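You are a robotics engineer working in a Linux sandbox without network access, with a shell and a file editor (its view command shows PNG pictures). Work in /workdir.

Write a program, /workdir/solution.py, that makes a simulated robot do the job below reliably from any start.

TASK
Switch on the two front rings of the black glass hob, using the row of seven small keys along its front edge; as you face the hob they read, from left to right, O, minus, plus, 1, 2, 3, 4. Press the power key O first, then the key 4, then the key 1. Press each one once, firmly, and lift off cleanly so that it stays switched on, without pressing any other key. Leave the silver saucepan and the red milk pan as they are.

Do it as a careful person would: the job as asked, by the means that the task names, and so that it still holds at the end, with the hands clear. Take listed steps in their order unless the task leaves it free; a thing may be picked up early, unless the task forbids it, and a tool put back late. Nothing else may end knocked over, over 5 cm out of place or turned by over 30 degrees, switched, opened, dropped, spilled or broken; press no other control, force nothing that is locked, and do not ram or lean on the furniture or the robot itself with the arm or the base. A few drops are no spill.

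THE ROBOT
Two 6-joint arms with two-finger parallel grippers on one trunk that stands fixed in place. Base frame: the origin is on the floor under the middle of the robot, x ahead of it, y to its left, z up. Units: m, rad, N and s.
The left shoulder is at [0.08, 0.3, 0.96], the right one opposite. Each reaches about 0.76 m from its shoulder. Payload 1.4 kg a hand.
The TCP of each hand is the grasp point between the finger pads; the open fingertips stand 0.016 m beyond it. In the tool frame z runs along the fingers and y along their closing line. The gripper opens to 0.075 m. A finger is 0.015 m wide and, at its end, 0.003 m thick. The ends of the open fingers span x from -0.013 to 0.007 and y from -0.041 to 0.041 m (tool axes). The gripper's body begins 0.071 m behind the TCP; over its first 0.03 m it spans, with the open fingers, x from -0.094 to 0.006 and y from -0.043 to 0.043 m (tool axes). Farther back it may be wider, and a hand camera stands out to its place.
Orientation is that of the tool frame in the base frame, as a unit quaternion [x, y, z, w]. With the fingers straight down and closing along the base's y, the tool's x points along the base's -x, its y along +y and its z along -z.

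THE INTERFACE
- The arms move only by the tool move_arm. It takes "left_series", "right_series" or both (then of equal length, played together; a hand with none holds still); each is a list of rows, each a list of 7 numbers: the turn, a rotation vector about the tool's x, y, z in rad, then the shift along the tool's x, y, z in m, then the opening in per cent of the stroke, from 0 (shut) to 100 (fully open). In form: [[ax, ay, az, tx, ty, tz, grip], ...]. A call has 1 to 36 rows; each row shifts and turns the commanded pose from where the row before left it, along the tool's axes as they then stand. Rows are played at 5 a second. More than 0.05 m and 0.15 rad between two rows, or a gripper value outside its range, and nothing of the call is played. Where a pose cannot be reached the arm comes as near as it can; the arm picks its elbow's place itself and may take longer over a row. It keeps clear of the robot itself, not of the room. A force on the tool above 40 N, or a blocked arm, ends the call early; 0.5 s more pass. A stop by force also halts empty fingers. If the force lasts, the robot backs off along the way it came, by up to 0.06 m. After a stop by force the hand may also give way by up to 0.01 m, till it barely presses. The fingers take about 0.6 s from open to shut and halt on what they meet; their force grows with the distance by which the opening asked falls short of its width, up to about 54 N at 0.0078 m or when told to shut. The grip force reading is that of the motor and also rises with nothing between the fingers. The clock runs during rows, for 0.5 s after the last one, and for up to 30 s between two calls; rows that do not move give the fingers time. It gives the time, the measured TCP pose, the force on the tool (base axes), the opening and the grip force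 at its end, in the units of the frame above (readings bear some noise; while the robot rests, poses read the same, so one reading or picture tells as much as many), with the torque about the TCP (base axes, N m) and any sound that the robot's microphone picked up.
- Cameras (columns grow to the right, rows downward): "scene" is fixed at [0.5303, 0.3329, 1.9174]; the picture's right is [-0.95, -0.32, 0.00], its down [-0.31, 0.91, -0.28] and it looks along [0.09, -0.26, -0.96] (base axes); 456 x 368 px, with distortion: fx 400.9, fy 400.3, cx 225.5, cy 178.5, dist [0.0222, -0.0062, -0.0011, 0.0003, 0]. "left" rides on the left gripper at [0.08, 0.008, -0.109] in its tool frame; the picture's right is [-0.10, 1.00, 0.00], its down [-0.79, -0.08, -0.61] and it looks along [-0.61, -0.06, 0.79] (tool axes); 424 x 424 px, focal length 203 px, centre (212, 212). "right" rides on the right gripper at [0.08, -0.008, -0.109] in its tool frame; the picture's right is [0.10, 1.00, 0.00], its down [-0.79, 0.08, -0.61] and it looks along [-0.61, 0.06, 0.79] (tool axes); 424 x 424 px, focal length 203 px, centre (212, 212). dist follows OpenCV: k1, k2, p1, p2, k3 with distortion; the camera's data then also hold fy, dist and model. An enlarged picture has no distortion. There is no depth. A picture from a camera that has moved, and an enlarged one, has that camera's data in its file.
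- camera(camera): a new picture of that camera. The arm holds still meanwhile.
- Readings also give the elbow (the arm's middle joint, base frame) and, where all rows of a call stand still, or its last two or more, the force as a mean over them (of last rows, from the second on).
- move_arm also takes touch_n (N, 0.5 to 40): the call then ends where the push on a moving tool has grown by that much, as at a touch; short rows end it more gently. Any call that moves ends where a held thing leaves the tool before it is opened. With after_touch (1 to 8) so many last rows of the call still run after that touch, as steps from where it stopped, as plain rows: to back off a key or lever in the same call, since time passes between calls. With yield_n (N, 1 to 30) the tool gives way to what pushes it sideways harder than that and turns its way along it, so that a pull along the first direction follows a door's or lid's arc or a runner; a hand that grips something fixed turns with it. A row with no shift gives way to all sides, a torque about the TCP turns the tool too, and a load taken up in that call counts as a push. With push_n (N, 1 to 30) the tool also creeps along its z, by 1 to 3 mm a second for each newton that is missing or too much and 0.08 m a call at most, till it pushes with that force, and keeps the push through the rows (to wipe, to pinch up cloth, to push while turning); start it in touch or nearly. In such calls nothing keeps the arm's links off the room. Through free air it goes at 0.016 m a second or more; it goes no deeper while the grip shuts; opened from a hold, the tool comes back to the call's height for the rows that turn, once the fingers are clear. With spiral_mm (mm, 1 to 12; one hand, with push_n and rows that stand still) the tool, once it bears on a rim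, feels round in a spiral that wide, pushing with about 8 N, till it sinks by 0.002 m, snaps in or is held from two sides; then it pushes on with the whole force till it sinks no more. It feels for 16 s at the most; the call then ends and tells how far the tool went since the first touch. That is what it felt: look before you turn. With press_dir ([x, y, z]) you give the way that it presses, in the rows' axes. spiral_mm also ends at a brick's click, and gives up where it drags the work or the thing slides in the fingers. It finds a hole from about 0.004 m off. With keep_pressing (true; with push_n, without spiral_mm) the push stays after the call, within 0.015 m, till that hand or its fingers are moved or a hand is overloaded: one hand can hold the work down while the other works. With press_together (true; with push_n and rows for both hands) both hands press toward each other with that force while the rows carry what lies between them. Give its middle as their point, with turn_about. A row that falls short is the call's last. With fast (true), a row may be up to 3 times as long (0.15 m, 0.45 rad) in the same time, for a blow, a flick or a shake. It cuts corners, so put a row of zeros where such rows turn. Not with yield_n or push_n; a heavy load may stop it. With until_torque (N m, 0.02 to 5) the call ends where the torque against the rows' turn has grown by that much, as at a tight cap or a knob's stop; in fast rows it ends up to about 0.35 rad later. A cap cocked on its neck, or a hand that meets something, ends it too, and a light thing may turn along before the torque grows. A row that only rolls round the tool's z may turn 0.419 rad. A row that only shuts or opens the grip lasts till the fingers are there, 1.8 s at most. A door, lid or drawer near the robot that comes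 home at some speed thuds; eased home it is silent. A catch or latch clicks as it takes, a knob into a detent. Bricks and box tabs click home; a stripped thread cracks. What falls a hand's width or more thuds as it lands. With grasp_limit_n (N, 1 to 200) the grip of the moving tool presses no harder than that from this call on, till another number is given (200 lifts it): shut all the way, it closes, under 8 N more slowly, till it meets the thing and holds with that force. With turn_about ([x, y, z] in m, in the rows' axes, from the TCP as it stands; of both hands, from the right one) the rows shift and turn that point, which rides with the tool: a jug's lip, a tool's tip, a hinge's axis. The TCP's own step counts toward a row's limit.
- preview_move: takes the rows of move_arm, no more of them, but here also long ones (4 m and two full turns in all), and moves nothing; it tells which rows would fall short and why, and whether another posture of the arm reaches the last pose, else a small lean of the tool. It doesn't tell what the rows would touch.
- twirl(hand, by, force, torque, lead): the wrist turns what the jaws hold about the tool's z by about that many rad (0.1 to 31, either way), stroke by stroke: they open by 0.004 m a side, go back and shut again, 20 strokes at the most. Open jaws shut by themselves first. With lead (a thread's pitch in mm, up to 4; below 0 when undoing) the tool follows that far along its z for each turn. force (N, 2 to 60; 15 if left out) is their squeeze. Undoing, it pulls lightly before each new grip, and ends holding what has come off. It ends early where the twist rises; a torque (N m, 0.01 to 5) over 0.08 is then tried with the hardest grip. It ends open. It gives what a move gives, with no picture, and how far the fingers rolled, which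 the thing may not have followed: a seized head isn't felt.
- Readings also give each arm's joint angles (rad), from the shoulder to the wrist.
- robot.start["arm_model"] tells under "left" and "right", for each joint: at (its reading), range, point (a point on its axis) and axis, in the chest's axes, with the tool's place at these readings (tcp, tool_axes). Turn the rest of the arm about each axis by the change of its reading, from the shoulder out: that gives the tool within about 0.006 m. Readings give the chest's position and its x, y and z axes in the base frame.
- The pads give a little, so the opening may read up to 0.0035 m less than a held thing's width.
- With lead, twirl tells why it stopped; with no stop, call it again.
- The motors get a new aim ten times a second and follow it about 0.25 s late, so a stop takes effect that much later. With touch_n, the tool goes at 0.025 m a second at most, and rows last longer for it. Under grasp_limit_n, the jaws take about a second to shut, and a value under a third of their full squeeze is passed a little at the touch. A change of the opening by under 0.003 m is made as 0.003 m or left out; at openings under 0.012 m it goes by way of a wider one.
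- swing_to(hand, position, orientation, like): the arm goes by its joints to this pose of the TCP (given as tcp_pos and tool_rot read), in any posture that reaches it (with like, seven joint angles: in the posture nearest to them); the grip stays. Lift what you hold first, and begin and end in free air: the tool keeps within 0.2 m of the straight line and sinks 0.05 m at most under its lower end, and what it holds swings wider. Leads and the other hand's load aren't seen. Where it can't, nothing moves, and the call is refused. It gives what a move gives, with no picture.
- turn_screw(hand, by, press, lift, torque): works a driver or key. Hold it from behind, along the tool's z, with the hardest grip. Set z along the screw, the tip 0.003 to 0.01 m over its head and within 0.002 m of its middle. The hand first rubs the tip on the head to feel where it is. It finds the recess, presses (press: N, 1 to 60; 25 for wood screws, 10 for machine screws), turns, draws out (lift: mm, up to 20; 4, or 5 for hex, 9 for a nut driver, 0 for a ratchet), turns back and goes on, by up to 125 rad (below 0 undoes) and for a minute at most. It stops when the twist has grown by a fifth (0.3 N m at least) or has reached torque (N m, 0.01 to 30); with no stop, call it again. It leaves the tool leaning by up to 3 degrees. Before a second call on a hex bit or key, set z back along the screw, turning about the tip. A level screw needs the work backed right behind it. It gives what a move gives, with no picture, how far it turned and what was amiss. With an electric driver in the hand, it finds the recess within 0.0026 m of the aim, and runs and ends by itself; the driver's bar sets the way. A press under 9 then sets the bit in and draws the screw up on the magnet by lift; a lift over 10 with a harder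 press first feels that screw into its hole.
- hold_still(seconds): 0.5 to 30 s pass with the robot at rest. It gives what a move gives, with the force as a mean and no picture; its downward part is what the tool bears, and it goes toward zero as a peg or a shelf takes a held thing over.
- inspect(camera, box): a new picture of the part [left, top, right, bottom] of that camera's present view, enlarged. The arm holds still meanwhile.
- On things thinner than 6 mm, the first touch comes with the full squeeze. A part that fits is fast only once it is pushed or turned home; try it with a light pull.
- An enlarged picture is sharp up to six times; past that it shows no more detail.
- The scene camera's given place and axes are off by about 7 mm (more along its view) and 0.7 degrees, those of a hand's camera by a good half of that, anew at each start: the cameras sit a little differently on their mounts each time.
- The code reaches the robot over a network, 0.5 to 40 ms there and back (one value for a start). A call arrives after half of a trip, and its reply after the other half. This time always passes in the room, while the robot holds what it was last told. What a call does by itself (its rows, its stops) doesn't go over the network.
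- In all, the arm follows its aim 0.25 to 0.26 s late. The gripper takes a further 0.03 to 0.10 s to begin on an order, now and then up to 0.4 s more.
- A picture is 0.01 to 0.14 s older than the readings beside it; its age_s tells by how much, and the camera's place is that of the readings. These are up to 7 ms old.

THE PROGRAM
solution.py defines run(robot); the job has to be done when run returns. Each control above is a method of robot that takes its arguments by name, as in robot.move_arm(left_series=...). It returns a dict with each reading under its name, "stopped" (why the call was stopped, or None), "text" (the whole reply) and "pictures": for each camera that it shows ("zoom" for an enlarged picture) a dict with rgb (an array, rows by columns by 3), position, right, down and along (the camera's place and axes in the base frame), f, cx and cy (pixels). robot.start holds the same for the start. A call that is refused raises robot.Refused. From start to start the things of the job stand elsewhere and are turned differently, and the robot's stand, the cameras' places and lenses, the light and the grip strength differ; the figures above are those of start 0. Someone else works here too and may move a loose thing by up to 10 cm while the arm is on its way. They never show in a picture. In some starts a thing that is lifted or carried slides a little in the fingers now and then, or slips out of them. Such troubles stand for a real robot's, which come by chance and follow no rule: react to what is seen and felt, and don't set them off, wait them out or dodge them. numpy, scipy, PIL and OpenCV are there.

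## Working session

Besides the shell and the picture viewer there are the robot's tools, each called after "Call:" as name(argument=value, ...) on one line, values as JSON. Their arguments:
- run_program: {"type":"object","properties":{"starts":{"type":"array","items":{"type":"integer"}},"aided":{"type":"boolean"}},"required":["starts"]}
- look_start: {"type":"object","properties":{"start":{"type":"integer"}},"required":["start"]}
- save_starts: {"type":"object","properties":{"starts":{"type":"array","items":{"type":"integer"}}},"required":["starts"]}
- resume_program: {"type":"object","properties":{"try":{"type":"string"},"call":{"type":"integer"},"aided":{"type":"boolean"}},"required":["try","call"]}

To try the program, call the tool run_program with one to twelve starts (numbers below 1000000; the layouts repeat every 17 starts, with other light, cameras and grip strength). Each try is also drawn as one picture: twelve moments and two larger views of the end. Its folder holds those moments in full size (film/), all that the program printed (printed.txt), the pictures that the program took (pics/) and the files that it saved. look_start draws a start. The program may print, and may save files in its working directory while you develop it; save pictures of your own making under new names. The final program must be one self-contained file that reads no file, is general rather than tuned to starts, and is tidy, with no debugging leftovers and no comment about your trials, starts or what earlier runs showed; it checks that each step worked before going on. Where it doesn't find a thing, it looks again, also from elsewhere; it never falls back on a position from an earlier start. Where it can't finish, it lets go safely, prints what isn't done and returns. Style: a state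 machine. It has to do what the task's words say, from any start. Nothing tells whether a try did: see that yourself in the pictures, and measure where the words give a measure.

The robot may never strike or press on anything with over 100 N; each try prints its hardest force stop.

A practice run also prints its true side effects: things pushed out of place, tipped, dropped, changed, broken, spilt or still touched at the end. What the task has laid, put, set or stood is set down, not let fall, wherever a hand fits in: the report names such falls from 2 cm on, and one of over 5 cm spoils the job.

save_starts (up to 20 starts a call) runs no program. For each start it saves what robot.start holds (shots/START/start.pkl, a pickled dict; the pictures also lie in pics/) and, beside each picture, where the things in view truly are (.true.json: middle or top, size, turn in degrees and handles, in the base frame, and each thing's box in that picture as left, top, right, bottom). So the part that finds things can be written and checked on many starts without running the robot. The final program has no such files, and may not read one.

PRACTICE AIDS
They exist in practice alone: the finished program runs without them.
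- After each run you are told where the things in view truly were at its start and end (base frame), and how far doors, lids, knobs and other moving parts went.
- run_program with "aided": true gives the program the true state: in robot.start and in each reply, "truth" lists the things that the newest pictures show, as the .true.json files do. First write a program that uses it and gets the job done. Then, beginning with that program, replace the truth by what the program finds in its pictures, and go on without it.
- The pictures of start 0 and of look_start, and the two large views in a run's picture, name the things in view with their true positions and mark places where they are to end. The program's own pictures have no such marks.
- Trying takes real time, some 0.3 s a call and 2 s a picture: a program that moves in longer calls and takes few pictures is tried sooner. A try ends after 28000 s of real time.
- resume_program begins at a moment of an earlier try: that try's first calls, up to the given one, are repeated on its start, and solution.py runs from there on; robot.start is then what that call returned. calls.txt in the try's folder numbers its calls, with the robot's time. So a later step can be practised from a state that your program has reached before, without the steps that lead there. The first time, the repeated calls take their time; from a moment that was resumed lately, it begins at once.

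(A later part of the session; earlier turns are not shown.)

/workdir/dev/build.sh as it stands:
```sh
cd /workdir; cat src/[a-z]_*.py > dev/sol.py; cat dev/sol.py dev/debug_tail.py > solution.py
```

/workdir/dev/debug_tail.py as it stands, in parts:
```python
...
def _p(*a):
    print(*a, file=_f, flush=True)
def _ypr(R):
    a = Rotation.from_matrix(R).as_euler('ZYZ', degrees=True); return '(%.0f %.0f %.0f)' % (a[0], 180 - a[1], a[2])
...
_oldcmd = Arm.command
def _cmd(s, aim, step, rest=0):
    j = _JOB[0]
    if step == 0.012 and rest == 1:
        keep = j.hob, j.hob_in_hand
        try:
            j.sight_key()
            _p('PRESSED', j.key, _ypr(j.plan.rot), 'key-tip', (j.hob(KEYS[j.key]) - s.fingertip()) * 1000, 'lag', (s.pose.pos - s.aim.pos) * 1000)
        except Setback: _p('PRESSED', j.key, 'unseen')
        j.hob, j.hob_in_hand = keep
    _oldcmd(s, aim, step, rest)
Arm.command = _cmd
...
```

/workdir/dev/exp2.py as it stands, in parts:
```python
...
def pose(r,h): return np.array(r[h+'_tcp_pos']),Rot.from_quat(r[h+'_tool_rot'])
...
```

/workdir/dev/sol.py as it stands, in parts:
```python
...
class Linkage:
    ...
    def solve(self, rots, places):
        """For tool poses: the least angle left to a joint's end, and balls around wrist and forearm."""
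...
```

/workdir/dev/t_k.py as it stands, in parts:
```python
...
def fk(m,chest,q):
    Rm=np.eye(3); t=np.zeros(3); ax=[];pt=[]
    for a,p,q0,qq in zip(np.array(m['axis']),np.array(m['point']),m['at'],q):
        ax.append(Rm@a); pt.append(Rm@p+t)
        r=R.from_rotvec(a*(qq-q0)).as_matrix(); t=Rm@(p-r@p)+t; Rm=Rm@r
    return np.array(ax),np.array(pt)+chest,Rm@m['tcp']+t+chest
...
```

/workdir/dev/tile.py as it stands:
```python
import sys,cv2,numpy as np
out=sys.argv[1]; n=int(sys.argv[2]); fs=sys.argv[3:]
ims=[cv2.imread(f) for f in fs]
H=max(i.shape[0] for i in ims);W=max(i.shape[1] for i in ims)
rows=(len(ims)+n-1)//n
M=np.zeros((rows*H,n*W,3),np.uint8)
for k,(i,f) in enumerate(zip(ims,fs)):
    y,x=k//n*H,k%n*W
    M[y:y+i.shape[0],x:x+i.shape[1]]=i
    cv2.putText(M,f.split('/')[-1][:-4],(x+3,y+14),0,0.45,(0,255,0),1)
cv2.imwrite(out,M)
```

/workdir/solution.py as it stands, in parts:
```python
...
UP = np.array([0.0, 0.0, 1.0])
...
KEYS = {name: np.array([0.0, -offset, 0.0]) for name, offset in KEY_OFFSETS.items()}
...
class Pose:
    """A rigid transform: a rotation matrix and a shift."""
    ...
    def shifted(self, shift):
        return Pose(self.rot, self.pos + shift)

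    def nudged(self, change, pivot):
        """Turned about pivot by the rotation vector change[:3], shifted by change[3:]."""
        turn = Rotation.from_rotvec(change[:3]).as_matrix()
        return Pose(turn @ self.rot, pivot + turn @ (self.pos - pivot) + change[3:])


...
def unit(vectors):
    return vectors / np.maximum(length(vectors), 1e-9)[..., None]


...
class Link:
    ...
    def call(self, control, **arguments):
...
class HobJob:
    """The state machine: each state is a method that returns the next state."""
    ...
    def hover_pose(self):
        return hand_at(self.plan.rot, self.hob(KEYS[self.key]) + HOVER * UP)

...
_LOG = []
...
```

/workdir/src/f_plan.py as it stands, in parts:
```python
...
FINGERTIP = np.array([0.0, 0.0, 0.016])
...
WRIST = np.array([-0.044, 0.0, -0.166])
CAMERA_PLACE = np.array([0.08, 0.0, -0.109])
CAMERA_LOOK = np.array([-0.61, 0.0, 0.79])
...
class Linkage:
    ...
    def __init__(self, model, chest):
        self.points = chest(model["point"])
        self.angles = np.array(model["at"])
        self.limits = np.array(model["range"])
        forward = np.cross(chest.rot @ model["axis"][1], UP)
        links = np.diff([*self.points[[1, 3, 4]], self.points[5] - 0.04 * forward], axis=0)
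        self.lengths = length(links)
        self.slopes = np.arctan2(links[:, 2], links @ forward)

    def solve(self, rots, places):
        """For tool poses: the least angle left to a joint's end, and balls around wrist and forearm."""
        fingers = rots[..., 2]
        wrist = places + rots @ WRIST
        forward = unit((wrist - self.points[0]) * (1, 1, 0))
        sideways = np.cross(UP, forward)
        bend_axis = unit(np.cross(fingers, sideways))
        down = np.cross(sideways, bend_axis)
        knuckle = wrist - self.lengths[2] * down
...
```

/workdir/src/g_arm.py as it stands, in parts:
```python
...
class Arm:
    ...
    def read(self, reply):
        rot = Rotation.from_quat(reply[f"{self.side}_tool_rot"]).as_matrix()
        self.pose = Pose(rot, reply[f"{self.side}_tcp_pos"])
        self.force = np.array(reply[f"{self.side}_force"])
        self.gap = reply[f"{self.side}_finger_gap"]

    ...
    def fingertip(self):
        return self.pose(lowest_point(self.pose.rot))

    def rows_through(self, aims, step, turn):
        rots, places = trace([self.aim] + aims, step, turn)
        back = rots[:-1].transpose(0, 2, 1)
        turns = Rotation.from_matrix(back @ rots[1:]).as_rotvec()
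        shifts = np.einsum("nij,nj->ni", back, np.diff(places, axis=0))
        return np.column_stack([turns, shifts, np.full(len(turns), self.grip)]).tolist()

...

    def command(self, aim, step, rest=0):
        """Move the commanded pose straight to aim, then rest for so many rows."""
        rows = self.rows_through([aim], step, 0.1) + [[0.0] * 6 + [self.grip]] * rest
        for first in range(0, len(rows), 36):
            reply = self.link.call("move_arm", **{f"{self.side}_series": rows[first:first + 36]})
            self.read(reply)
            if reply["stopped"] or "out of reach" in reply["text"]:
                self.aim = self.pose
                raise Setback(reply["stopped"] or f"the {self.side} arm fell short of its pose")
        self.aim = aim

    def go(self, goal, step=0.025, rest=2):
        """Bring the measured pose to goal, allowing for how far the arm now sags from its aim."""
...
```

```bash
cd /workdir && cat > dev/t_k2.py <<'E'
import sys; sys.path.insert(0,'dev')
from t_k import *
np.set_printoptions(precision=2,suppress=True,linewidth=200,formatter={'float':lambda x:'%5.2f'%x})
for run in sys.argv[1:]:
    L=pickle.load(open(f'{run}/log.pkl','rb')); st=L[0][2]
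    M=[e for e in L if e[0]=='mv']
    for e,nx in zip(M,M[1:]):
        side=e[2]; r=e[5]; lag=np.array(r[side+'_tcp_pos'])-e[4]
        if nx[2]==side and nx[4][2]-e[4][2]>0.02 and lag[2]>0.008:
            q=r[side+'_joint angles']; ax,pt,tcp=fk(st['arm_model'][side],np.array(st['chest position']),q)
            Rm=R.from_quat(r[side+'_tool_rot']).as_matrix(); keep=[0,1,3,4,5,6]
            J=np.vstack([np.cross(ax,tcp-pt).T,ax.T])[:,keep]
            d=np.concatenate([-lag,R.from_matrix(e[3]@Rm.T).as_rotvec()])
            lever=-np.cross(ax,tcp+0.016*Rm[:,2]-pt)[keep,2]
            print(run[-7:],side[0],'dq',np.degrees(np.linalg.solve(J,d)),'lever',lever,'Fz',r[side+'_force'][2])
E
python3 dev/t_k2.py runs/009_start* runs/010_start*
```

```text
_start0 l dq [-0.03  0.95  1.07 -1.15 -0.11  0.24] lever [ 0.00  0.48  0.34  0.09  0.01  0.00] Fz 5.9
_start0 r dq [ 0.04  1.47  1.13  2.74  1.37 -0.61] lever [-0.00  0.56  0.41  0.16  0.04 -0.03] Fz 3.6
_start0 l dq [-0.13  0.87  1.02  0.08  0.28  0.18] lever [ 0.00  0.51  0.37  0.12  0.03 -0.01] Fz 5.6
start13 l dq [ 0.52  1.43  0.06  0.79  1.61 -0.75] lever [ 0.00  0.46  0.29  0.04  0.12 -0.03] Fz 2.8
start13 l dq [ 0.14  0.79  1.66  0.36  0.43 -0.09] lever [ 0.00  0.56  0.40  0.16  0.03 -0.03] Fz 1.6
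start13 l dq [ 0.26  0.82  1.54 -0.66 -0.17  0.01] lever [ 0.00  0.51  0.35  0.10 -0.04  0.01] Fz 6.5
_start2 l dq [ 0.04  1.34  0.66  0.91  0.71 -0.49] lever [ 0.00  0.53  0.37  0.12  0.05 -0.01] Fz 4.7
_start2 l dq [-0.13  0.80  0.83  1.89  0.04 -0.23] lever [ 0.00  0.61  0.42  0.18  0.03 -0.03] Fz 3.1
_start2 l dq [-0.00  0.43  0.96  0.49 -0.35  0.13] lever [ 0.00  0.56  0.38  0.13 -0.06  0.03] Fz 1.5
_start1 l dq [-0.31  1.33  0.94  1.02 -0.13 -0.05] lever [-0.00  0.43  0.38  0.15 -0.03  0.02] Fz 5.2
_start1 r dq [-0.12  0.35  1.14 -0.32 -0.53  0.08] lever [-0.00  0.55  0.37  0.12 -0.06  0.02] Fz 4.4
_start1 l dq [-0.16  1.14  1.74 -2.21  0.23  0.33] lever [ 0.00  0.45  0.33  0.08 -0.03  0.01] Fz 8.3
start12 l dq [ 0.11  0.93  0.51 -0.30  0.24  0.09] lever [ 0.00  0.43  0.38  0.16  0.06 -0.03] Fz 3.0
start12 l dq [ 0.21  1.77  1.11  1.49  1.38 -0.20] lever [ 0.00  0.43  0.38  0.16  0.06 -0.03] Fz 6.1
start12 l dq [-0.00  0.97  1.39 -1.10 -0.05  0.45] lever [ 0.00  0.52  0.36  0.11 -0.02 -0.01] Fz 6.5
start12 l dq [-0.42  2.11  1.74 -1.54 -1.21  0.56] lever [ 0.00  0.46  0.34  0.10 -0.05  0.01] Fz 7.1
start14 l dq [ 0.73  1.43  1.28 -1.72  2.78 -0.20] lever [ 0.00  0.41  0.28  0.04  0.11 -0.02] Fz 7.9
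start14 r dq [-0.21  1.39  1.06  1.79 -0.14 -0.29] lever [-0.00  0.52  0.41  0.19  0.00 -0.03] Fz 4.2
start14 l dq [-0.21  2.14  0.27 -0.27 -0.03 -0.01] lever [ 0.00  0.47  0.33  0.08 -0.02 -0.00] Fz 5.7
_start3 l dq [ 0.11  1.98  0.75 -0.59  0.09  0.03] lever [ 0.00  0.48  0.34  0.09  0.01  0.00] Fz 8.9
_start3 l dq [-0.05  1.36  0.38  0.46 -0.04 -0.07] lever [ 0.00  0.56  0.38  0.13  0.04 -0.02] Fz 2.1
_start3 l dq [ 0.38  1.30  0.89 -1.08 -0.48  0.33] lever [ 0.00  0.51  0.34  0.09  0.01 -0.01] Fz 4.7
_start4 l dq [-0.08  0.44  0.69 -0.02  0.16 -0.04] lever [-0.00  0.53  0.37  0.12 -0.02  0.01] Fz 1.8
_start4 l dq [-0.00  0.26  0.92  0.39 -0.10  0.01] lever [ 0.00  0.58  0.41  0.16 -0.01 -0.02] Fz 1.9
_start5 l dq [ 0.17  0.91  1.00 -0.35 -0.02  0.15] lever [-0.00  0.53  0.37  0.12 -0.02  0.01] Fz 2.2
_start5 l dq [ 0.05  1.01  1.16  0.17 -0.98 -0.07] lever [ 0.00  0.57  0.38  0.13 -0.08  0.03] Fz 2.5
_start5 l dq [ 0.11  0.85  0.92  0.94  0.53 -0.40] lever [ 0.00  0.55  0.40  0.16  0.04 -0.03] Fz 4.8
_start6 l dq [ 0.27  0.05  2.06 -2.62  0.83  0.28] lever [-0.00  0.47  0.30  0.05  0.08 -0.02] Fz 5.9
_start6 l dq [-0.02  0.48  1.12 -0.90  0.06 -0.02] lever [ 0.00  0.54  0.38  0.13 -0.01 -0.02] Fz 5.4
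_start6 l dq [-0.12  0.71  1.55 -1.09 -0.41 -0.16] lever [ 0.00  0.50  0.35  0.10 -0.04  0.01] Fz 3.0
_start7 l dq [-0.00  1.73  1.09 -1.72 -0.13 -0.08] lever [ 0.00  0.48  0.33  0.08 -0.02  0.01] Fz 8.6
_start7 r dq [ 0.06  1.67  1.31  0.19  0.50 -0.04] lever [-0.00  0.56  0.40  0.15  0.03 -0.02] Fz 5.7
_start7 l dq [-0.07  1.59  1.70 -1.85 -0.03  0.01] lever [ 0.00  0.51  0.37  0.12 -0.00 -0.01] Fz 9.2
```

```bash
cd /workdir && python3 - <<'E'
p='src/f_plan.py'
s=open(p).read()
s=s.replace('''        self.angles = np.array(model["at"])
''','''        self.axes = np.array(model["axis"]) @ chest.rot.T
        self.angles = np.array(model["at"])
''')
s=s.replace('''    def solve(self, rots, places):''','''    def give(self, angles, point, force):
        """How far the soft joints let the hand turn and shift at point when force acts there."""
        carried, change = Pose(np.eye(3), np.zeros(3)), np.zeros(6)
        for origin, axis, turn, stiffness in zip(self.points, self.axes, angles - self.angles, JOINT_STIFFNESS):
            origin, axis = carried(origin), carried.rot @ axis
            lever = np.cross(axis, point - origin)
            change += np.concatenate([axis, lever]) * (lever @ force) / stiffness
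            carried = carried.nudged(np.concatenate([turn * axis, np.zeros(3)]), origin)
        return change

    def solve(self, rots, places):''')
s=s.replace('''CAMERA_PLACE =''','''JOINT_STIFFNESS = np.array([80.0, 80.0, 80.0, 80.0, 10.0, 10.0, 10.0])
CAMERA_PLACE =''',1)
open(p,'w').write(s)
p='src/g_arm.py'
s=open(p).read()
s=s.replace('''        self.force = np''','''        self.angles = np.array(reply[f"{self.side}_joint angles"])
        self.force = np''')
s=s.replace('''    def command(self, aim, step, rest=0):
        """Move the commanded pose straight to aim, then rest for so many rows."""
        rows = self.rows_through([aim], step, 0.1)''','''    def command(self, aim, step, rest=0, via=()):
        """Move the commanded pose straight to aim, or via other poses, then rest for so many rows."""
        rows = self.rows_through([*via, aim], step, 0.1)''')
open(p,'w').write(s)
p='dev/debug_tail.py'
s=open(p).read()
s=s.replace("rest=0:","rest=0, via=():").replace("rest=0):","rest=0, via=()):").replace("_oldcmd(s, aim, step, rest)","_oldcmd(s, aim, step, rest, via)")
open(p,'w').write(s)
E
cat > dev/exp_press.py <<'E'

_TR = [(kw, st) for st in (0.002, 0.004, 0.008) for kw in (10, 20, 40)] + [(0, 0.004)]
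def _press(self):
    arm = self.arm; key = self.key
    for kw, st in _TR:
        hover = arm.aim; c0 = self.link.clicks
        target = self.hob(KEYS[key]); t0 = arm.fingertip(); r0 = arm.pose.rot
        miss = target - t0
        over = hover.shifted(miss + 0.005 * UP); touch = hover.shifted(miss)
        if kw:
            JOINT_STIFFNESS[4] = kw
            g = arm.linkage.give(arm.angles, t0, 7 * UP)
            end = touch.nudged(-g, touch(FINGERTIP))
            arm.command(end, st, via=[over, touch])
        else:
            g = np.zeros(6); arm.command(over, st)
        c1 = self.link.clicks; t1 = arm.fingertip(); F = arm.force; rot = np.degrees(Rotation.from_matrix(arm.pose.rot @ r0.T).as_rotvec())
        fwd = unit(arm.pose.rot[:, 2] * (1, 1, 0)); side = np.cross(UP, fwd); B = np.array([fwd, side, UP])
        arm.command(hover.shifted(0.005 * UP), 0.0121, via=[touch] if kw else [])
        _p('EXP', key, _ypr(self.plan.rot), 'kw', kw, 'st', st, 'give', B @ g[3:] * 1000, 'miss', B @ miss * 1000, 'end', B @ (t1 - target) * 1000, 'rot', B @ rot, 'Fz', F[2], 'clicks', c1 - c0, self.link.clicks - c1)
        arm.go(self.hover_pose().shifted(0.036 * self.plan.away), step=0.012, rest=0)
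        arm.go(self.hover_pose(), step=0.012)
    return self.withdraw
HobJob.press = _press
_oc = HobJob.clicked
E
sh dev/build.sh; cat dev/exp_press.py >> solution.py; python3 -c "import ast;ast.parse(open('solution.py').read())"
```

```text
(no output)
```

Call:
run_program(starts=[0,3,4], aided=true)

```text
start 0: the program ran to its end; ended at 320 s after 187 calls; force stops 0; side effects: none; picture: runs/011_start0/film.png
truly, at the start (base frame, m): hob power key middle [0.554, 0.258, 0.911], slid to -0.0 (shut 0.0, open 0.002); hob four zone key middle [0.554, -0.002, 0.911], slid to -0.0 (shut 0.0, open 0.002); hob one zone key middle [0.554, 0.118, 0.911], slid to -0.0 (shut 0.0, open 0.002); hob two zone key middle [0.554, 0.078, 0.911], slid to -0.0 (shut 0.0, open 0.002); hob three zone key middle [0.554, 0.038, 0.911], slid to -0.0 (shut 0.0, open 0.002); hob plus key middle [0.554, 0.178, 0.911], slid to -0.0 (shut 0.0, open 0.002); hob minus key middle [0.554, 0.218, 0.911], slid to -0.0 (shut 0.0, open 0.002); milk pan middle [0.647, 0.047, 0.962], turned -178.0 degrees; saucepan middle [0.798, 0.256, 0.97], turned 0.0 degrees; oven function knob middle [0.498, 0.276, 0.8], turned to -0.0 degrees (shut 0.0, open 180.0); oven temperature knob middle [0.498, -0.022, 0.8], turned to -0.0 degrees (shut 0.0, open 260.0); oven manual middle [0.735, 0.515, 0.915], turned 42.0 degrees; fridge door middle [0.527, -0.665, 1.065], turned to 0.0 degrees (shut 0.0, open 100.0); oven door middle [0.517, 0.128, 0.509], turned to -0.0 degrees (shut 0.0, open 86.0)
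truly, at the end (base frame, m): hob power key middle [0.554, 0.258, 0.911], slid to -0.0 (shut 0.0, open 0.002); hob four zone key middle [0.554, -0.002, 0.911], slid to -0.0 (shut 0.0, open 0.002); hob one zone key middle [0.554, 0.118, 0.911], slid to -0.0 (shut 0.0, open 0.002); hob two zone key middle [0.554, 0.078, 0.911], slid to -0.0 (shut 0.0, open 0.002); hob three zone key middle [0.554, 0.038, 0.911], slid to -0.0 (shut 0.0, open 0.002); hob plus key middle [0.554, 0.178, 0.911], slid to -0.0 (shut 0.0, open 0.002); hob minus key middle [0.554, 0.218, 0.911], slid to -0.0 (shut 0.0, open 0.002); milk pan middle [0.647, 0.047, 0.962], turned -178.0 degrees; saucepan middle [0.798, 0.256, 0.97], turned 0.0 degrees; oven function knob middle [0.498, 0.276, 0.8], turned to -0.0 degrees (shut 0.0, open 180.0); oven temperature knob middle [0.498, -0.022, 0.8], turned to -0.0 degrees (shut 0.0, open 260.0); fridge door middle [0.527, -0.665, 1.065], turned to 0.0 degrees (shut 0.0, open 100.0)
truly, parts that move: hob power key slides from 0 (shut) to 2 (open) mm: -0 at the start, -0 to 1.4 on the way, -0 at the end; hob four zone key slides from 0 (shut) to 2 (open) mm: -0 at the start, -0 to 1.2 on the way, -0 at the end; hob one zone key slides from 0 (shut) to 2 (open) mm: -0 at the start, -0 to 1.2 on the way, -0 at the end; hob two zone key slides from 0 (shut) to 2 (open) mm: -0 at the start, -0 to -0 on the way, -0 at the end; hob three zone key slides from 0 (shut) to 2 (open) mm: -0 at the start, -0 to -0 on the way, -0 at the end; hob plus key slides from 0 (shut) to 2 (open) mm: -0 at the start, -0 to -0 on the way, -0 at the end; hob minus key slides from 0 (shut) to 2 (open) mm: -0 at the start, -0 to -0 on the way, -0 at the end; oven function knob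 turns from 0 (shut) to 180 (open) degrees: -0 at the start, -0 to -0 on the way, -0 at the end
key O clicked
key 4 clicked
ring 4 glows
key 1 clicked
ring 1 glows
done: both front rings are on and the hands are clear

start 3: the program ran to its end; ended at 306 s after 185 calls; force stops 0; side effects: none; picture: runs/011_start3/film.png
truly, at the start (base frame, m): hob power key middle [0.554, 0.258, 0.911], slid to -0.0 (shut 0.0, open 0.002); hob four zone key middle [0.554, -0.002, 0.911], slid to -0.0 (shut 0.0, open 0.002); hob one zone key middle [0.554, 0.118, 0.911], slid to -0.0 (shut 0.0, open 0.002); hob two zone key middle [0.554, 0.078, 0.911], slid to -0.0 (shut 0.0, open 0.002); hob three zone key middle [0.554, 0.038, 0.911], slid to -0.0 (shut 0.0, open 0.002); hob plus key middle [0.554, 0.178, 0.911], slid to -0.0 (shut 0.0, open 0.002); hob minus key middle [0.554, 0.218, 0.911], slid to -0.0 (shut 0.0, open 0.002); milk pan middle [0.674, -0.043, 0.962], turned 27.0 degrees; saucepan middle [0.798, 0.256, 0.97], turned 0.0 degrees; oven function knob middle [0.498, 0.276, 0.8], turned to -0.0 degrees (shut 0.0, open 180.0); oven temperature knob middle [0.498, -0.022, 0.8], turned to -0.0 degrees (shut 0.0, open 260.0); white tub middle [0.325, 0.635, 0.92], turned 0.0 degrees; lid middle [0.325, 0.635, 0.935], turned 0.0 degrees; oven manual middle [0.735, 0.515, 0.915], turned 42.0 degrees; fridge door middle [0.527, -0.665, 1.065], turned to 0.0 degrees (shut 0.0, open 100.0); oven door middle [0.517, 0.128, 0.509], turned to -0.0 degrees (shut 0.0, open 86.0)
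truly, at the end (base frame, m): hob power key middle [0.554, 0.258, 0.911], slid to -0.0 (shut 0.0, open 0.002); hob four zone key middle [0.554, -0.002, 0.911], slid to -0.0 (shut 0.0, open 0.002); hob one zone key middle [0.554, 0.118, 0.911], slid to -0.0 (shut 0.0, open 0.002); hob two zone key middle [0.554, 0.078, 0.911], slid to -0.0 (shut 0.0, open 0.002); hob three zone key middle [0.554, 0.038, 0.911], slid to -0.0 (shut 0.0, open 0.002); hob plus key middle [0.554, 0.178, 0.911], slid to -0.0 (shut 0.0, open 0.002); hob minus key middle [0.554, 0.218, 0.911], slid to -0.0 (shut 0.0, open 0.002); milk pan middle [0.674, -0.043, 0.962], turned 27.0 degrees; saucepan middle [0.798, 0.256, 0.97], turned 0.0 degrees; oven function knob middle [0.498, 0.276, 0.8], turned to -0.0 degrees (shut 0.0, open 180.0); lid middle [0.325, 0.635, 0.935], turned 0.0 degrees; white tub middle [0.325, 0.635, 0.92], turned 0.0 degrees; oven temperature knob middle [0.498, -0.022, 0.8], turned to -0.0 degrees (shut 0.0, open 260.0); fridge door middle [0.527, -0.665, 1.065], turned to 0.0 degrees (shut 0.0, open 100.0)
truly, parts that move: hob power key slides from 0 (shut) to 2 (open) mm: -0 at the start, -0 to 1.3 on the way, -0 at the end; hob four zone key slides from 0 (shut) to 2 (open) mm: -0 at the start, -0 to 1.2 on the way, -0 at the end; hob one zone key slides from 0 (shut) to 2 (open) mm: -0 at the start, -0 to 1.2 on the way, -0 at the end; hob two zone key slides from 0 (shut) to 2 (open) mm: -0 at the start, -0 to -0 on the way, -0 at the end; hob three zone key slides from 0 (shut) to 2 (open) mm: -0 at the start, -0 to -0 on the way, -0 at the end; hob plus key slides from 0 (shut) to 2 (open) mm: -0 at the start, -0 to -0 on the way, -0 at the end; hob minus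 key slides from 0 (shut) to 2 (open) mm: -0 at the start, -0 to -0 on the way, -0 at the end; oven function knob turns from 0 (shut) to 180 (open) degrees: -0 at the start, -0 to -0 on the way, -0 at the end
key O clicked
key 4 clicked
ring 4 is not seen to glow yet
key 1 clicked
ring 1 is not seen to glow yet
NOT DONE: pressed, but not seen to glow: ring 1, 4

start 4: the program ran to its end; ended at 334 s after 185 calls; force stops 0; side effects: none; picture: runs/011_start4/film.png
truly, at the start (base frame, m): hob power key middle [0.604, 0.308, 0.911], slid to -0.0 (shut 0.0, open 0.002); hob four zone key middle [0.604, 0.048, 0.911], slid to -0.0 (shut 0.0, open 0.002); hob one zone key middle [0.604, 0.168, 0.911], slid to -0.0 (shut 0.0, open 0.002); hob two zone key middle [0.604, 0.128, 0.911], slid to -0.0 (shut 0.0, open 0.002); hob three zone key middle [0.604, 0.088, 0.911], slid to -0.0 (shut 0.0, open 0.002); hob plus key middle [0.604, 0.228, 0.911], slid to -0.0 (shut 0.0, open 0.002); hob minus key middle [0.604, 0.268, 0.911], slid to -0.0 (shut 0.0, open 0.002); milk pan middle [0.862, 0.041, 0.962], turned 3.0 degrees; saucepan middle [0.851, 0.26, 0.97], turned -13.0 degrees; oven function knob middle [0.548, 0.326, 0.8], turned to -0.0 degrees (shut 0.0, open 180.0); oven temperature knob middle [0.548, 0.028, 0.8], turned to -0.0 degrees (shut 0.0, open 260.0); fridge door middle [0.577, -0.615, 1.065], turned to 0.0 degrees (shut 0.0, open 100.0); oven door middle [0.567, 0.178, 0.509], turned to -0.0 degrees (shut 0.0, open 86.0)
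truly, at the end (base frame, m): hob power key middle [0.604, 0.308, 0.911], slid to -0.0 (shut 0.0, open 0.002); hob four zone key middle [0.604, 0.048, 0.911], slid to -0.0 (shut 0.0, open 0.002); hob one zone key middle [0.604, 0.168, 0.911], slid to -0.0 (shut 0.0, open 0.002); hob two zone key middle [0.604, 0.128, 0.911], slid to -0.0 (shut 0.0, open 0.002); hob three zone key middle [0.604, 0.088, 0.911], slid to -0.0 (shut 0.0, open 0.002); hob plus key middle [0.604, 0.228, 0.911], slid to -0.0 (shut 0.0, open 0.002); hob minus key middle [0.604, 0.268, 0.911], slid to -0.0 (shut 0.0, open 0.002); milk pan middle [0.862, 0.041, 0.962], turned 3.0 degrees; saucepan middle [0.851, 0.26, 0.97], turned -13.0 degrees; oven function knob middle [0.548, 0.326, 0.8], turned to -0.0 degrees (shut 0.0, open 180.0); fridge door middle [0.577, -0.615, 1.065], turned to 0.0 degrees (shut 0.0, open 100.0)
truly, parts that move: hob power key slides from 0 (shut) to 2 (open) mm: -0 at the start, -0 to 1.3 on the way, -0 at the end; hob four zone key slides from 0 (shut) to 2 (open) mm: -0 at the start, -0 to 1.3 on the way, -0 at the end; hob one zone key slides from 0 (shut) to 2 (open) mm: -0 at the start, -0 to 1.2 on the way, -0 at the end; hob two zone key slides from 0 (shut) to 2 (open) mm: -0 at the start, -0 to -0 on the way, -0 at the end; hob three zone key slides from 0 (shut) to 2 (open) mm: -0 at the start, -0 to -0 on the way, -0 at the end; hob plus key slides from 0 (shut) to 2 (open) mm: -0 at the start, -0 to -0 on the way, -0 at the end; hob minus key slides from 0 (shut) to 2 (open) mm: -0 at the start, -0 to -0 on the way, -0 at the end; oven function knob turns from 0 (shut) to 180 (open) degrees: -0 at the start, -0 to -0 on the way, -0 at the end
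key O clicked
key 4 clicked
ring 4 is not seen to glow yet
key 1 clicked
ring 1 is not seen to glow yet
NOT DONE: pressed, but not seen to glow: ring 1, 4
```

```bash
cd /workdir && for s in 0 3 4; do grep EXP runs/011_start$s/dbg.txt | sed 's/EXP //;s/ miss \[[^]]*\]//;s/ rot \[[^]]*\]//;s/  */ /g'; done; grep -h '!!' runs/011_*/dbg.txt | cut -d' ' -f6- | sort | uniq -c
```

```text
O (-15 28 0) kw 10 st 0.002 give [22.3 3.4 34.3] end [ 0.2 0.9 -0.9] Fz 6.5 clicks 1 0
O (-15 28 0) kw 20 st 0.002 give [15.2 1.9 31.5] end [ 1.2 -1. -0.8] Fz 7.0 clicks 1 0
O (-15 28 0) kw 40 st 0.002 give [12.1 1.3 30.4] end [ 3.3 -0.7 -0.7] Fz 8.5 clicks 1 0
O (-15 28 0) kw 10 st 0.004 give [21.9 3.2 33.2] end [ 1.8 -0.1 -1. ] Fz 7.8 clicks 1 0
O (-15 28 0) kw 20 st 0.004 give [15.6 1.9 31.5] end [ 3.2 0.7 -1. ] Fz 7.0 clicks 1 0
O (-15 28 0) kw 40 st 0.004 give [11.9 1.1 30.1] end [ 3.5 0.5 -0.9] Fz 7.9 clicks 1 0
O (-15 28 0) kw 10 st 0.008 give [21.9 3.1 33.4] end [ 1.8 -0.8 -0.9] Fz 7.2 clicks 1 0
O (-15 28 0) kw 20 st 0.008 give [15.4 1.9 31.7] end [ 1.8 0.1 -0.7] Fz 7.9 clicks 1 0
O (-15 28 0) kw 40 st 0.008 give [12. 1.3 30.4] end [ 2. -1.1 -1.1] Fz 10.2 clicks 1 0
O (-15 28 0) kw 0 st 0.004 give [0. 0. 0.] end [-0.2 -0.6 6.6] Fz 0.5 clicks 0 0
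4 (30 42 75) kw 10 st 0.002 give [31.8 2.9 60.2] end [-0.8 -1.2 -5.8] Fz 8.6 clicks 1 0
4 (30 42 75) kw 20 st 0.002 give [20.6 4. 51.1] end [ 1.9 0.1 -5.6] Fz 8.9 clicks 1 0
4 (30 42 75) kw 40 st 0.002 give [15.1 4.3 46.8] end [ 4.3 -0.8 -5.2] Fz 7.8 clicks 1 0
4 (30 42 75) kw 10 st 0.004 give [31.7 3.2 59.8] end [ 0.2 -1.1 -5.9] Fz 8.0 clicks 1 0
4 (30 42 75) kw 20 st 0.004 give [20.8 4. 51.2] end [ 2.1 -0.7 -5.7] Fz 6.0 clicks 1 0
4 (30 42 75) kw 40 st 0.004 give [15.1 4.4 47.1] end [ 2.5 -0.6 -5.5] Fz 7.0 clicks 1 0
4 (30 42 75) kw 10 st 0.008 give [31.7 3.4 59.9] end [-0.5 -2.2 -6.1] Fz 6.5 clicks 1 0
4 (30 42 75) kw 20 st 0.008 give [20.6 4.1 51.5] end [ 1.2 -0.6 -5.2] Fz 7.7 clicks 1 0
4 (30 42 75) kw 40 st 0.008 give [15.3 4.4 46.8] end [ 1.6 -0.7 -5.4] Fz 5.7 clicks 1 0
4 (30 42 75) kw 0 st 0.004 give [0. 0. 0.] end [ 0.7 -0. 8. ] Fz 0.4 clicks 0 0
1 (-30 35 -30) kw 10 st 0.002 give [26.5 2.4 42.4] end [ 0.3 1.3 -3.1] Fz 9.6 clicks 1 0
1 (-30 35 -30) kw 20 st 0.002 give [18.1 -0.2 38.3] end [ 0.8 1. -3.4] Fz 6.1 clicks 1 0
1 (-30 35 -30) kw 40 st 0.002 give [13.6 -1.2 36.6] end [ 0.1 0.8 -3.4] Fz 7.5 clicks 1 0
1 (-30 35 -30) kw 10 st 0.004 give [26.4 1.3 41.6] end [ 1.7 2.6 -3.2] Fz 6.4 clicks 1 0
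1 (-30 35 -30) kw 20 st 0.004 give [17.9 -0.2 38.1] end [ 1. 0.5 -3. ] Fz 9.1 clicks 1 0
1 (-30 35 -30) kw 40 st 0.004 give [13.8 -1.1 35.6] end [ 2.2 1.5 -3. ] Fz 7.9 clicks 1 0
1 (-30 35 -30) kw 10 st 0.008 give [26.5 1.5 41.8] end [ 0.2 1.4 -3.3] Fz 8.8 clicks 1 0
1 (-30 35 -30) kw 20 st 0.008 give [17.9 -0. 38.2] end [ 0.4 0.7 -3.4] Fz 7.0 clicks 0 0
1 (-30 35 -30) kw 40 st 0.008 give [13.8 -1.3 35.8] end [ 2. 0.8 -2.6] Fz 6.5 clicks 1 0
1 (-30 35 -30) kw 0 st 0.004 give [0. 0. 0.] end [1.2 1.1 4.5] Fz -0.6 clicks 0 0
O (-15 28 0) kw 10 st 0.002 give [23.1 3.9 34. ] end [-0.5 1.8 -1.3] Fz 9.4 clicks 1 0
O (-15 28 0) kw 20 st 0.002 give [15.8 2.2 30.9] end [ 0.1 -0.7 -0.8] Fz 7.6 clicks 1 0
O (-15 28 0) kw 40 st 0.002 give [12.5 1.6 29.5] end [ 4.7 0.2 -0.6] Fz 8.1 clicks 1 0
O (-15 28 0) kw 10 st 0.004 give [22.2 3.5 32.9] end [ 2.4 0.1 -0.9] Fz 6.3 clicks 1 0
O (-15 28 0) kw 20 st 0.004 give [16. 2.2 30.8] end [ 2.1 0.8 -0.8] Fz 7.1 clicks 1 0
O (-15 28 0) kw 40 st 0.004 give [12.5 1.6 30.1] end [ 1.3 -0.6 -0.9] Fz 5.1 clicks 1 0
O (-15 28 0) kw 10 st 0.008 give [22.3 3.4 33. ] end [ 0.2 -0. -0.9] Fz 9.7 clicks 1 0
O (-15 28 0) kw 20 st 0.008 give [15.9 2.2 31. ] end [ 2. 0.3 -0.9] Fz 8.9 clicks 0 0
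O (-15 28 0) kw 40 st 0.008 give [12.5 1.5 29.5] end [ 1.3 -0.4 -0.2] Fz 5.0 clicks 1 0
O (-15 28 0) kw 0 st 0.004 give [0. 0. 0.] end [ 2.5 -0.7 11.1] Fz 2.0 clicks 0 0
4 (-30 35 -60) kw 10 st 0.002 give [29.3 -3.7 49.5] end [-7.3 1.6 -3.1] Fz 4.0 clicks 1 0
4 (-30 35 -60) kw 20 st 0.002 give [19.5 -4. 45.4] end [ 0.7 0.7 -4.3] Fz 7.9 clicks 1 0
4 (-30 35 -60) kw 40 st 0.002 give [14.8 -4.5 42.3] end [ 1.5 2.2 -3.9] Fz 7.4 clicks 1 0
4 (-30 35 -60) kw 10 st 0.004 give [29.1 -4. 50.6] end [-1.2 2.5 -4.1] Fz 7.6 clicks 1 0
4 (-30 35 -60) kw 20 st 0.004 give [19.5 -4.1 45.8] end [-3.4 -0.2 -4.7] Fz 6.0 clicks 1 0
4 (-30 35 -60) kw 40 st 0.004 give [14.9 -4.6 42.4] end [ 3.4 1.3 -3.9] Fz 6.9 clicks 1 0
4 (-30 35 -60) kw 10 st 0.008 give [29.2 -4. 50.6] end [-0.4 0.8 -4.3] Fz 5.6 clicks 1 0
4 (-30 35 -60) kw 20 st 0.008 give [19.5 -4.4 45.1] end [-1.5 0.7 -3.8] Fz 8.3 clicks 1 0
4 (-30 35 -60) kw 40 st 0.008 give [14.7 -4.3 42.9] end [-0.3 -0.2 -4.3] Fz 5.6 clicks 1 0
4 (-30 35 -60) kw 0 st 0.004 give [0. 0. 0.] end [1.4 0.9 6.8] Fz -0.8 clicks 0 0
1 (-0 28 -30) kw 10 st 0.002 give [23.3 -8.7 37.9] end [ 0.4 1.7 -3.4] Fz 9.4 clicks 1 0
1 (-0 28 -30) kw 20 st 0.002 give [15.4 -6.6 34.7] end [-1.7 2.6 -3.1] Fz 9.1 clicks 1 0
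1 (-0 28 -30) kw 40 st 0.002 give [12.1 -5.1 33.1] end [ 2.8 -1.3 -2.6] Fz 6.4 clicks 1 0
1 (-0 28 -30) kw 10 st 0.004 give [22.7 -8.9 37.5] end [-1.8 1.4 -3.1] Fz 5.8 clicks 1 0
1 (-0 28 -30) kw 20 st 0.004 give [15.5 -6.3 34.5] end [-0.5 -0.4 -3.2] Fz 5.8 clicks 1 0
1 (-0 28 -30) kw 40 st 0.004 give [11.9 -5.2 33.1] end [ 0.5 1.3 -2.8] Fz 5.7 clicks 1 0
1 (-0 28 -30) kw 10 st 0.008 give [22.8 -9.2 37.6] end [-2. 0.9 -3.1] Fz 6.6 clicks 1 0
1 (-0 28 -30) kw 20 st 0.008 give [15.6 -6.4 34.6] end [ 0.5 0.2 -3.2] Fz 6.2 clicks 1 0
1 (-0 28 -30) kw 40 st 0.008 give [11.9 -5.2 32.8] end [ 2.6 -0.3 -2.7] Fz 5.8 clicks 1 0
1 (-0 28 -30) kw 0 st 0.004 give [0. 0. 0.] end [ 1.3 -1.7 6.5] Fz -2.5 clicks 0 0
O (-1 35 30) kw 10 st 0.002 give [27.6 2.9 45.3] end [-1.8 -1.7 -5.9] Fz 6.6 clicks 1 0
O (-1 35 30) kw 20 st 0.002 give [18. 2.8 40.5] end [-1.2 -0.7 -5. ] Fz 8.9 clicks 1 0
O (-1 35 30) kw 40 st 0.002 give [13.3 2.7 38.4] end [ 0.1 -1.2 -4.9] Fz 6.7 clicks 1 0
O (-1 35 30) kw 10 st 0.004 give [27.4 2.8 45.3] end [-3. -0.7 -5.3] Fz 8.2 clicks 1 0
O (-1 35 30) kw 20 st 0.004 give [18. 2.8 40.5] end [-1.7 -0.8 -5.6] Fz 6.6 clicks 1 0
O (-1 35 30) kw 40 st 0.004 give [13.3 2.7 38.2] end [ 0.5 -1.8 -5.6] Fz 5.5 clicks 1 0
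O (-1 35 30) kw 10 st 0.008 give [27.4 3. 44.6] end [ 0.3 -0.5 -5.5] Fz 7.6 clicks 1 0
O (-1 35 30) kw 20 st 0.008 give [18. 2.6 40.4] end [ 1.3 -0. -5.2] Fz 6.8 clicks 1 0
O (-1 35 30) kw 40 st 0.008 give [13.3 2.7 38.2] end [ 1.2 -0.4 -5.2] Fz 7.9 clicks 0 0
O (-1 35 30) kw 0 st 0.004 give [0. 0. 0.] end [ 0.9 -0.7 10.4] Fz 1.6 clicks 0 0
4 (-1 42 -45) kw 10 st 0.002 give [ 29.6 -13.3 59. ] end [-0.1 -0.2 -4. ] Fz 10.5 clicks 1 0
4 (-1 42 -45) kw 20 st 0.002 give [19.5 -8.4 51.5] end [-0.2 1.3 -3.8] Fz 5.9 clicks 1 0
4 (-1 42 -45) kw 40 st 0.002 give [14.4 -5.8 47. ] end [ 4.8 -0.4 -3.3] Fz 5.8 clicks 1 0
4 (-1 42 -45) kw 10 st 0.004 give [ 29.7 -13.5 59.2] end [-0.6 -0.1 -3.8] Fz 8.1 clicks 1 0
4 (-1 42 -45) kw 20 st 0.004 give [19.5 -8.3 51. ] end [ 1.3 -0.7 -3.5] Fz 11.4 clicks 1 0
4 (-1 42 -45) kw 40 st 0.004 give [14.2 -5.6 47.8] end [ 1.1 -0.2 -3.5] Fz 7.1 clicks 1 0
4 (-1 42 -45) kw 10 st 0.008 give [ 29.6 -13.3 58.6] end [-1.2 -0.3 -4. ] Fz 6.9 clicks 0 0
4 (-1 42 -45) kw 20 st 0.008 give [19.3 -8.4 51.1] end [-0.4 0.3 -3.7] Fz 7.8 clicks 1 0
4 (-1 42 -45) kw 40 st 0.008 give [14.6 -5.8 46.8] end [ 3.9 -4.1 -3.4] Fz 6.0 clicks 1 0
4 (-1 42 -45) kw 0 st 0.004 give [0. 0. 0.] end [1.2 0.9 7. ] Fz -0.2 clicks 0 0
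1 (-1 35 -30) kw 10 st 0.002 give [27.8 -6.8 47.2] end [ 0.2 -0.8 -3.1] Fz 9.3 clicks 1 0
1 (-1 35 -30) kw 20 st 0.002 give [18.1 -4.9 42. ] end [-0.3 -1.6 -3.5] Fz 6.5 clicks 1 0
1 (-1 35 -30) kw 40 st 0.002 give [13.4 -3.9 39.5] end [ 2.1 -0.6 -3. ] Fz 8.5 clicks 1 0
1 (-1 35 -30) kw 10 st 0.004 give [27.6 -7.2 46.9] end [ 0.4 -1.5 -3.3] Fz 10.0 clicks 1 0
1 (-1 35 -30) kw 20 st 0.004 give [18.2 -5. 41.7] end [ 2.1 -0.2 -3.1] Fz 5.7 clicks 1 0
1 (-1 35 -30) kw 40 st 0.004 give [13.3 -3.9 39.3] end [ 1.9 -0.3 -3.1] Fz 7.9 clicks 1 0
1 (-1 35 -30) kw 10 st 0.008 give [27.2 -7.2 45.8] end [ 0.3 -1.9 -3.6] Fz 4.4 clicks 1 0
1 (-1 35 -30) kw 20 st 0.008 give [18.2 -5. 42.1] end [-0.9 -1.3 -3.2] Fz 5.7 clicks 1 0
1 (-1 35 -30) kw 40 st 0.008 give [13.2 -4.1 40.1] end [-0.4 -0.1 -3.1] Fz 7.1 clicks 1 0
1 (-1 35 -30) kw 0 st 0.004 give [0. 0. 0.] end [ 0.5 -1.5 7.9] Fz 1.6 clicks 0 0
     77 move_arm heard: click
```

```bash
cd /workdir && python3 dev/tile.py /tmp/t.png 3 runs/011_start{0,3,4}/film/11*; grep -n "heard" -B1 -A1 runs/011_start0/calls.txt | head -10; sed -n '150,165p' runs/011_start0/calls.txt | cut -c1-200
```

```text
150 258.9 s move_arm
151 260.8 s move_arm
152 261.9 s move_arm
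153 263.4 s move_arm
154 267.6 s move_arm
155 269.3 s move_arm
156 270.4 s move_arm
157 272.1 s move_arm
158 276.2 s move_arm
159 278.1 s move_arm
160 279.3 s move_arm
161 281.0 s move_arm
162 284.7 s move_arm
163 286.4 s move_arm
164 287.5 s move_arm
165 289.2 s move_arm
```

View /tmp/t.png

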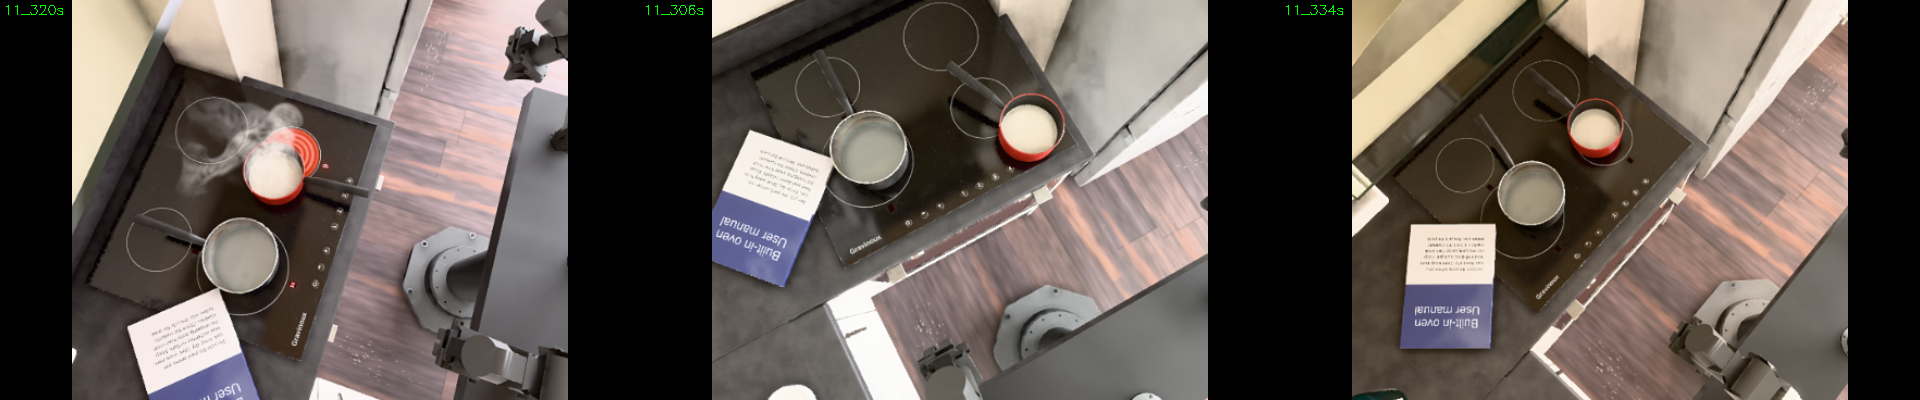

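```bash
cd /workdir && sed -i 's/80.0, 10.0, 10.0, 10.0\]/80.0, 15.0, 10.0, 10.0]/' src/f_plan.py && cat > dev/exp_press.py <<'E'

_TR = [st for _ in range(10) for st in ('ramp', 0.002, 0.003)]
_rng = np.random.default_rng(1)
def _press(self):
    arm = self.arm; key = self.key
    for n, st in enumerate(_TR + ['double']):
        hover = arm.aim; c0 = self.link.clicks
        target = self.hob(KEYS[key]); t0 = arm.fingertip(); r0 = arm.pose.rot
        miss = target - t0
        over = hover.shifted(miss + 0.007 * UP); touch = hover.shifted(miss)
        g = arm.linkage.give(arm.angles, t0, 8 * UP)
        end = touch.nudged(-g, touch(FINGERTIP))
        if st == 'double':
            half = touch.nudged(-0.6 * g, touch(FINGERTIP))
            rows = arm.rows_through([over, touch, half], 0.004, 0.1); arm.aim = half
            rows += arm.rows_through([touch, hover], 0.02, 0.1) + [[0.] * 7] * 2; arm.aim = hover
            rows += arm.rows_through([over, touch, half], 0.004, 0.1); arm.aim = half
            r = self.link.call('move_arm', **{arm.side + '_series': rows[:36]}); arm.read(r)
            _p('DOUBLE', len(rows), [l for l in r['text'].splitlines() if 'heard' in l], r.get('heard'))
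        elif st == 'ramp':
            via = [hover.shifted(miss + h * UP) for h in np.linspace(0.007, 0, 8)] + [touch.nudged(-s * g, touch(FINGERTIP)) for s in (0.35 * np.linspace(0, 1, 27)[1:] + 0.65 * np.linspace(0, 1, 27)[1:] ** 3)]
            arm.command(via[-1], 0.01, via=via[:-1])
        else:
            arm.command(end, st, via=[over, touch])
        c1 = self.link.clicks; t1 = arm.fingertip(); F = arm.force
        fwd = unit(arm.pose.rot[:, 2] * (1, 1, 0)); side = np.cross(UP, fwd); B = np.array([fwd, side, UP])
        arm.command(hover.shifted(0.005 * UP), 0.0121, via=[touch])
        _LOG.append(('exp', key, st, B @ miss, B @ (t1 - target), F[2], c1 - c0, self.link.clicks - c1))
        arm.go(self.hover_pose().shifted(0.03 * self.plan.away), step=0.012, rest=0)
        arm.go(self.hover_pose().shifted(_rng.uniform(-0.002, 0.002, 3)), step=0.012)
    return self.withdraw
HobJob.press = _press
E
sh dev/build.sh; cat dev/exp_press.py >> solution.py; python3 -c "import ast;ast.parse(open('solution.py').read())"
cat > dev/t_exp.py <<'E'
import pickle,sys,numpy as np,collections
np.set_printoptions(precision=1,suppress=True,linewidth=200)
for run in sys.argv[1:]:
    L=[e for e in pickle.load(open(f'{run}/log.pkl','rb')) if e[0]=='exp']
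    for key in 'O41':
        out=[]
        for st in dict.fromkeys(e[2] for e in L):
            E=[e for e in L if e[1]==key and e[2]==st]
            if not E or st=='double': continue
            d=np.array([e[4] for e in E])*1000
            out.append('%s %s %s m%s x%s'%(st,''.join(str(e[6]) for e in E),sum(e[7] for e in E),d.mean(0)[:2],np.round(np.hypot(*d.T[:2]).max(),1)))
        print(run[-7:],key,' | '.join(out))
E
```

```text
(no output)
```

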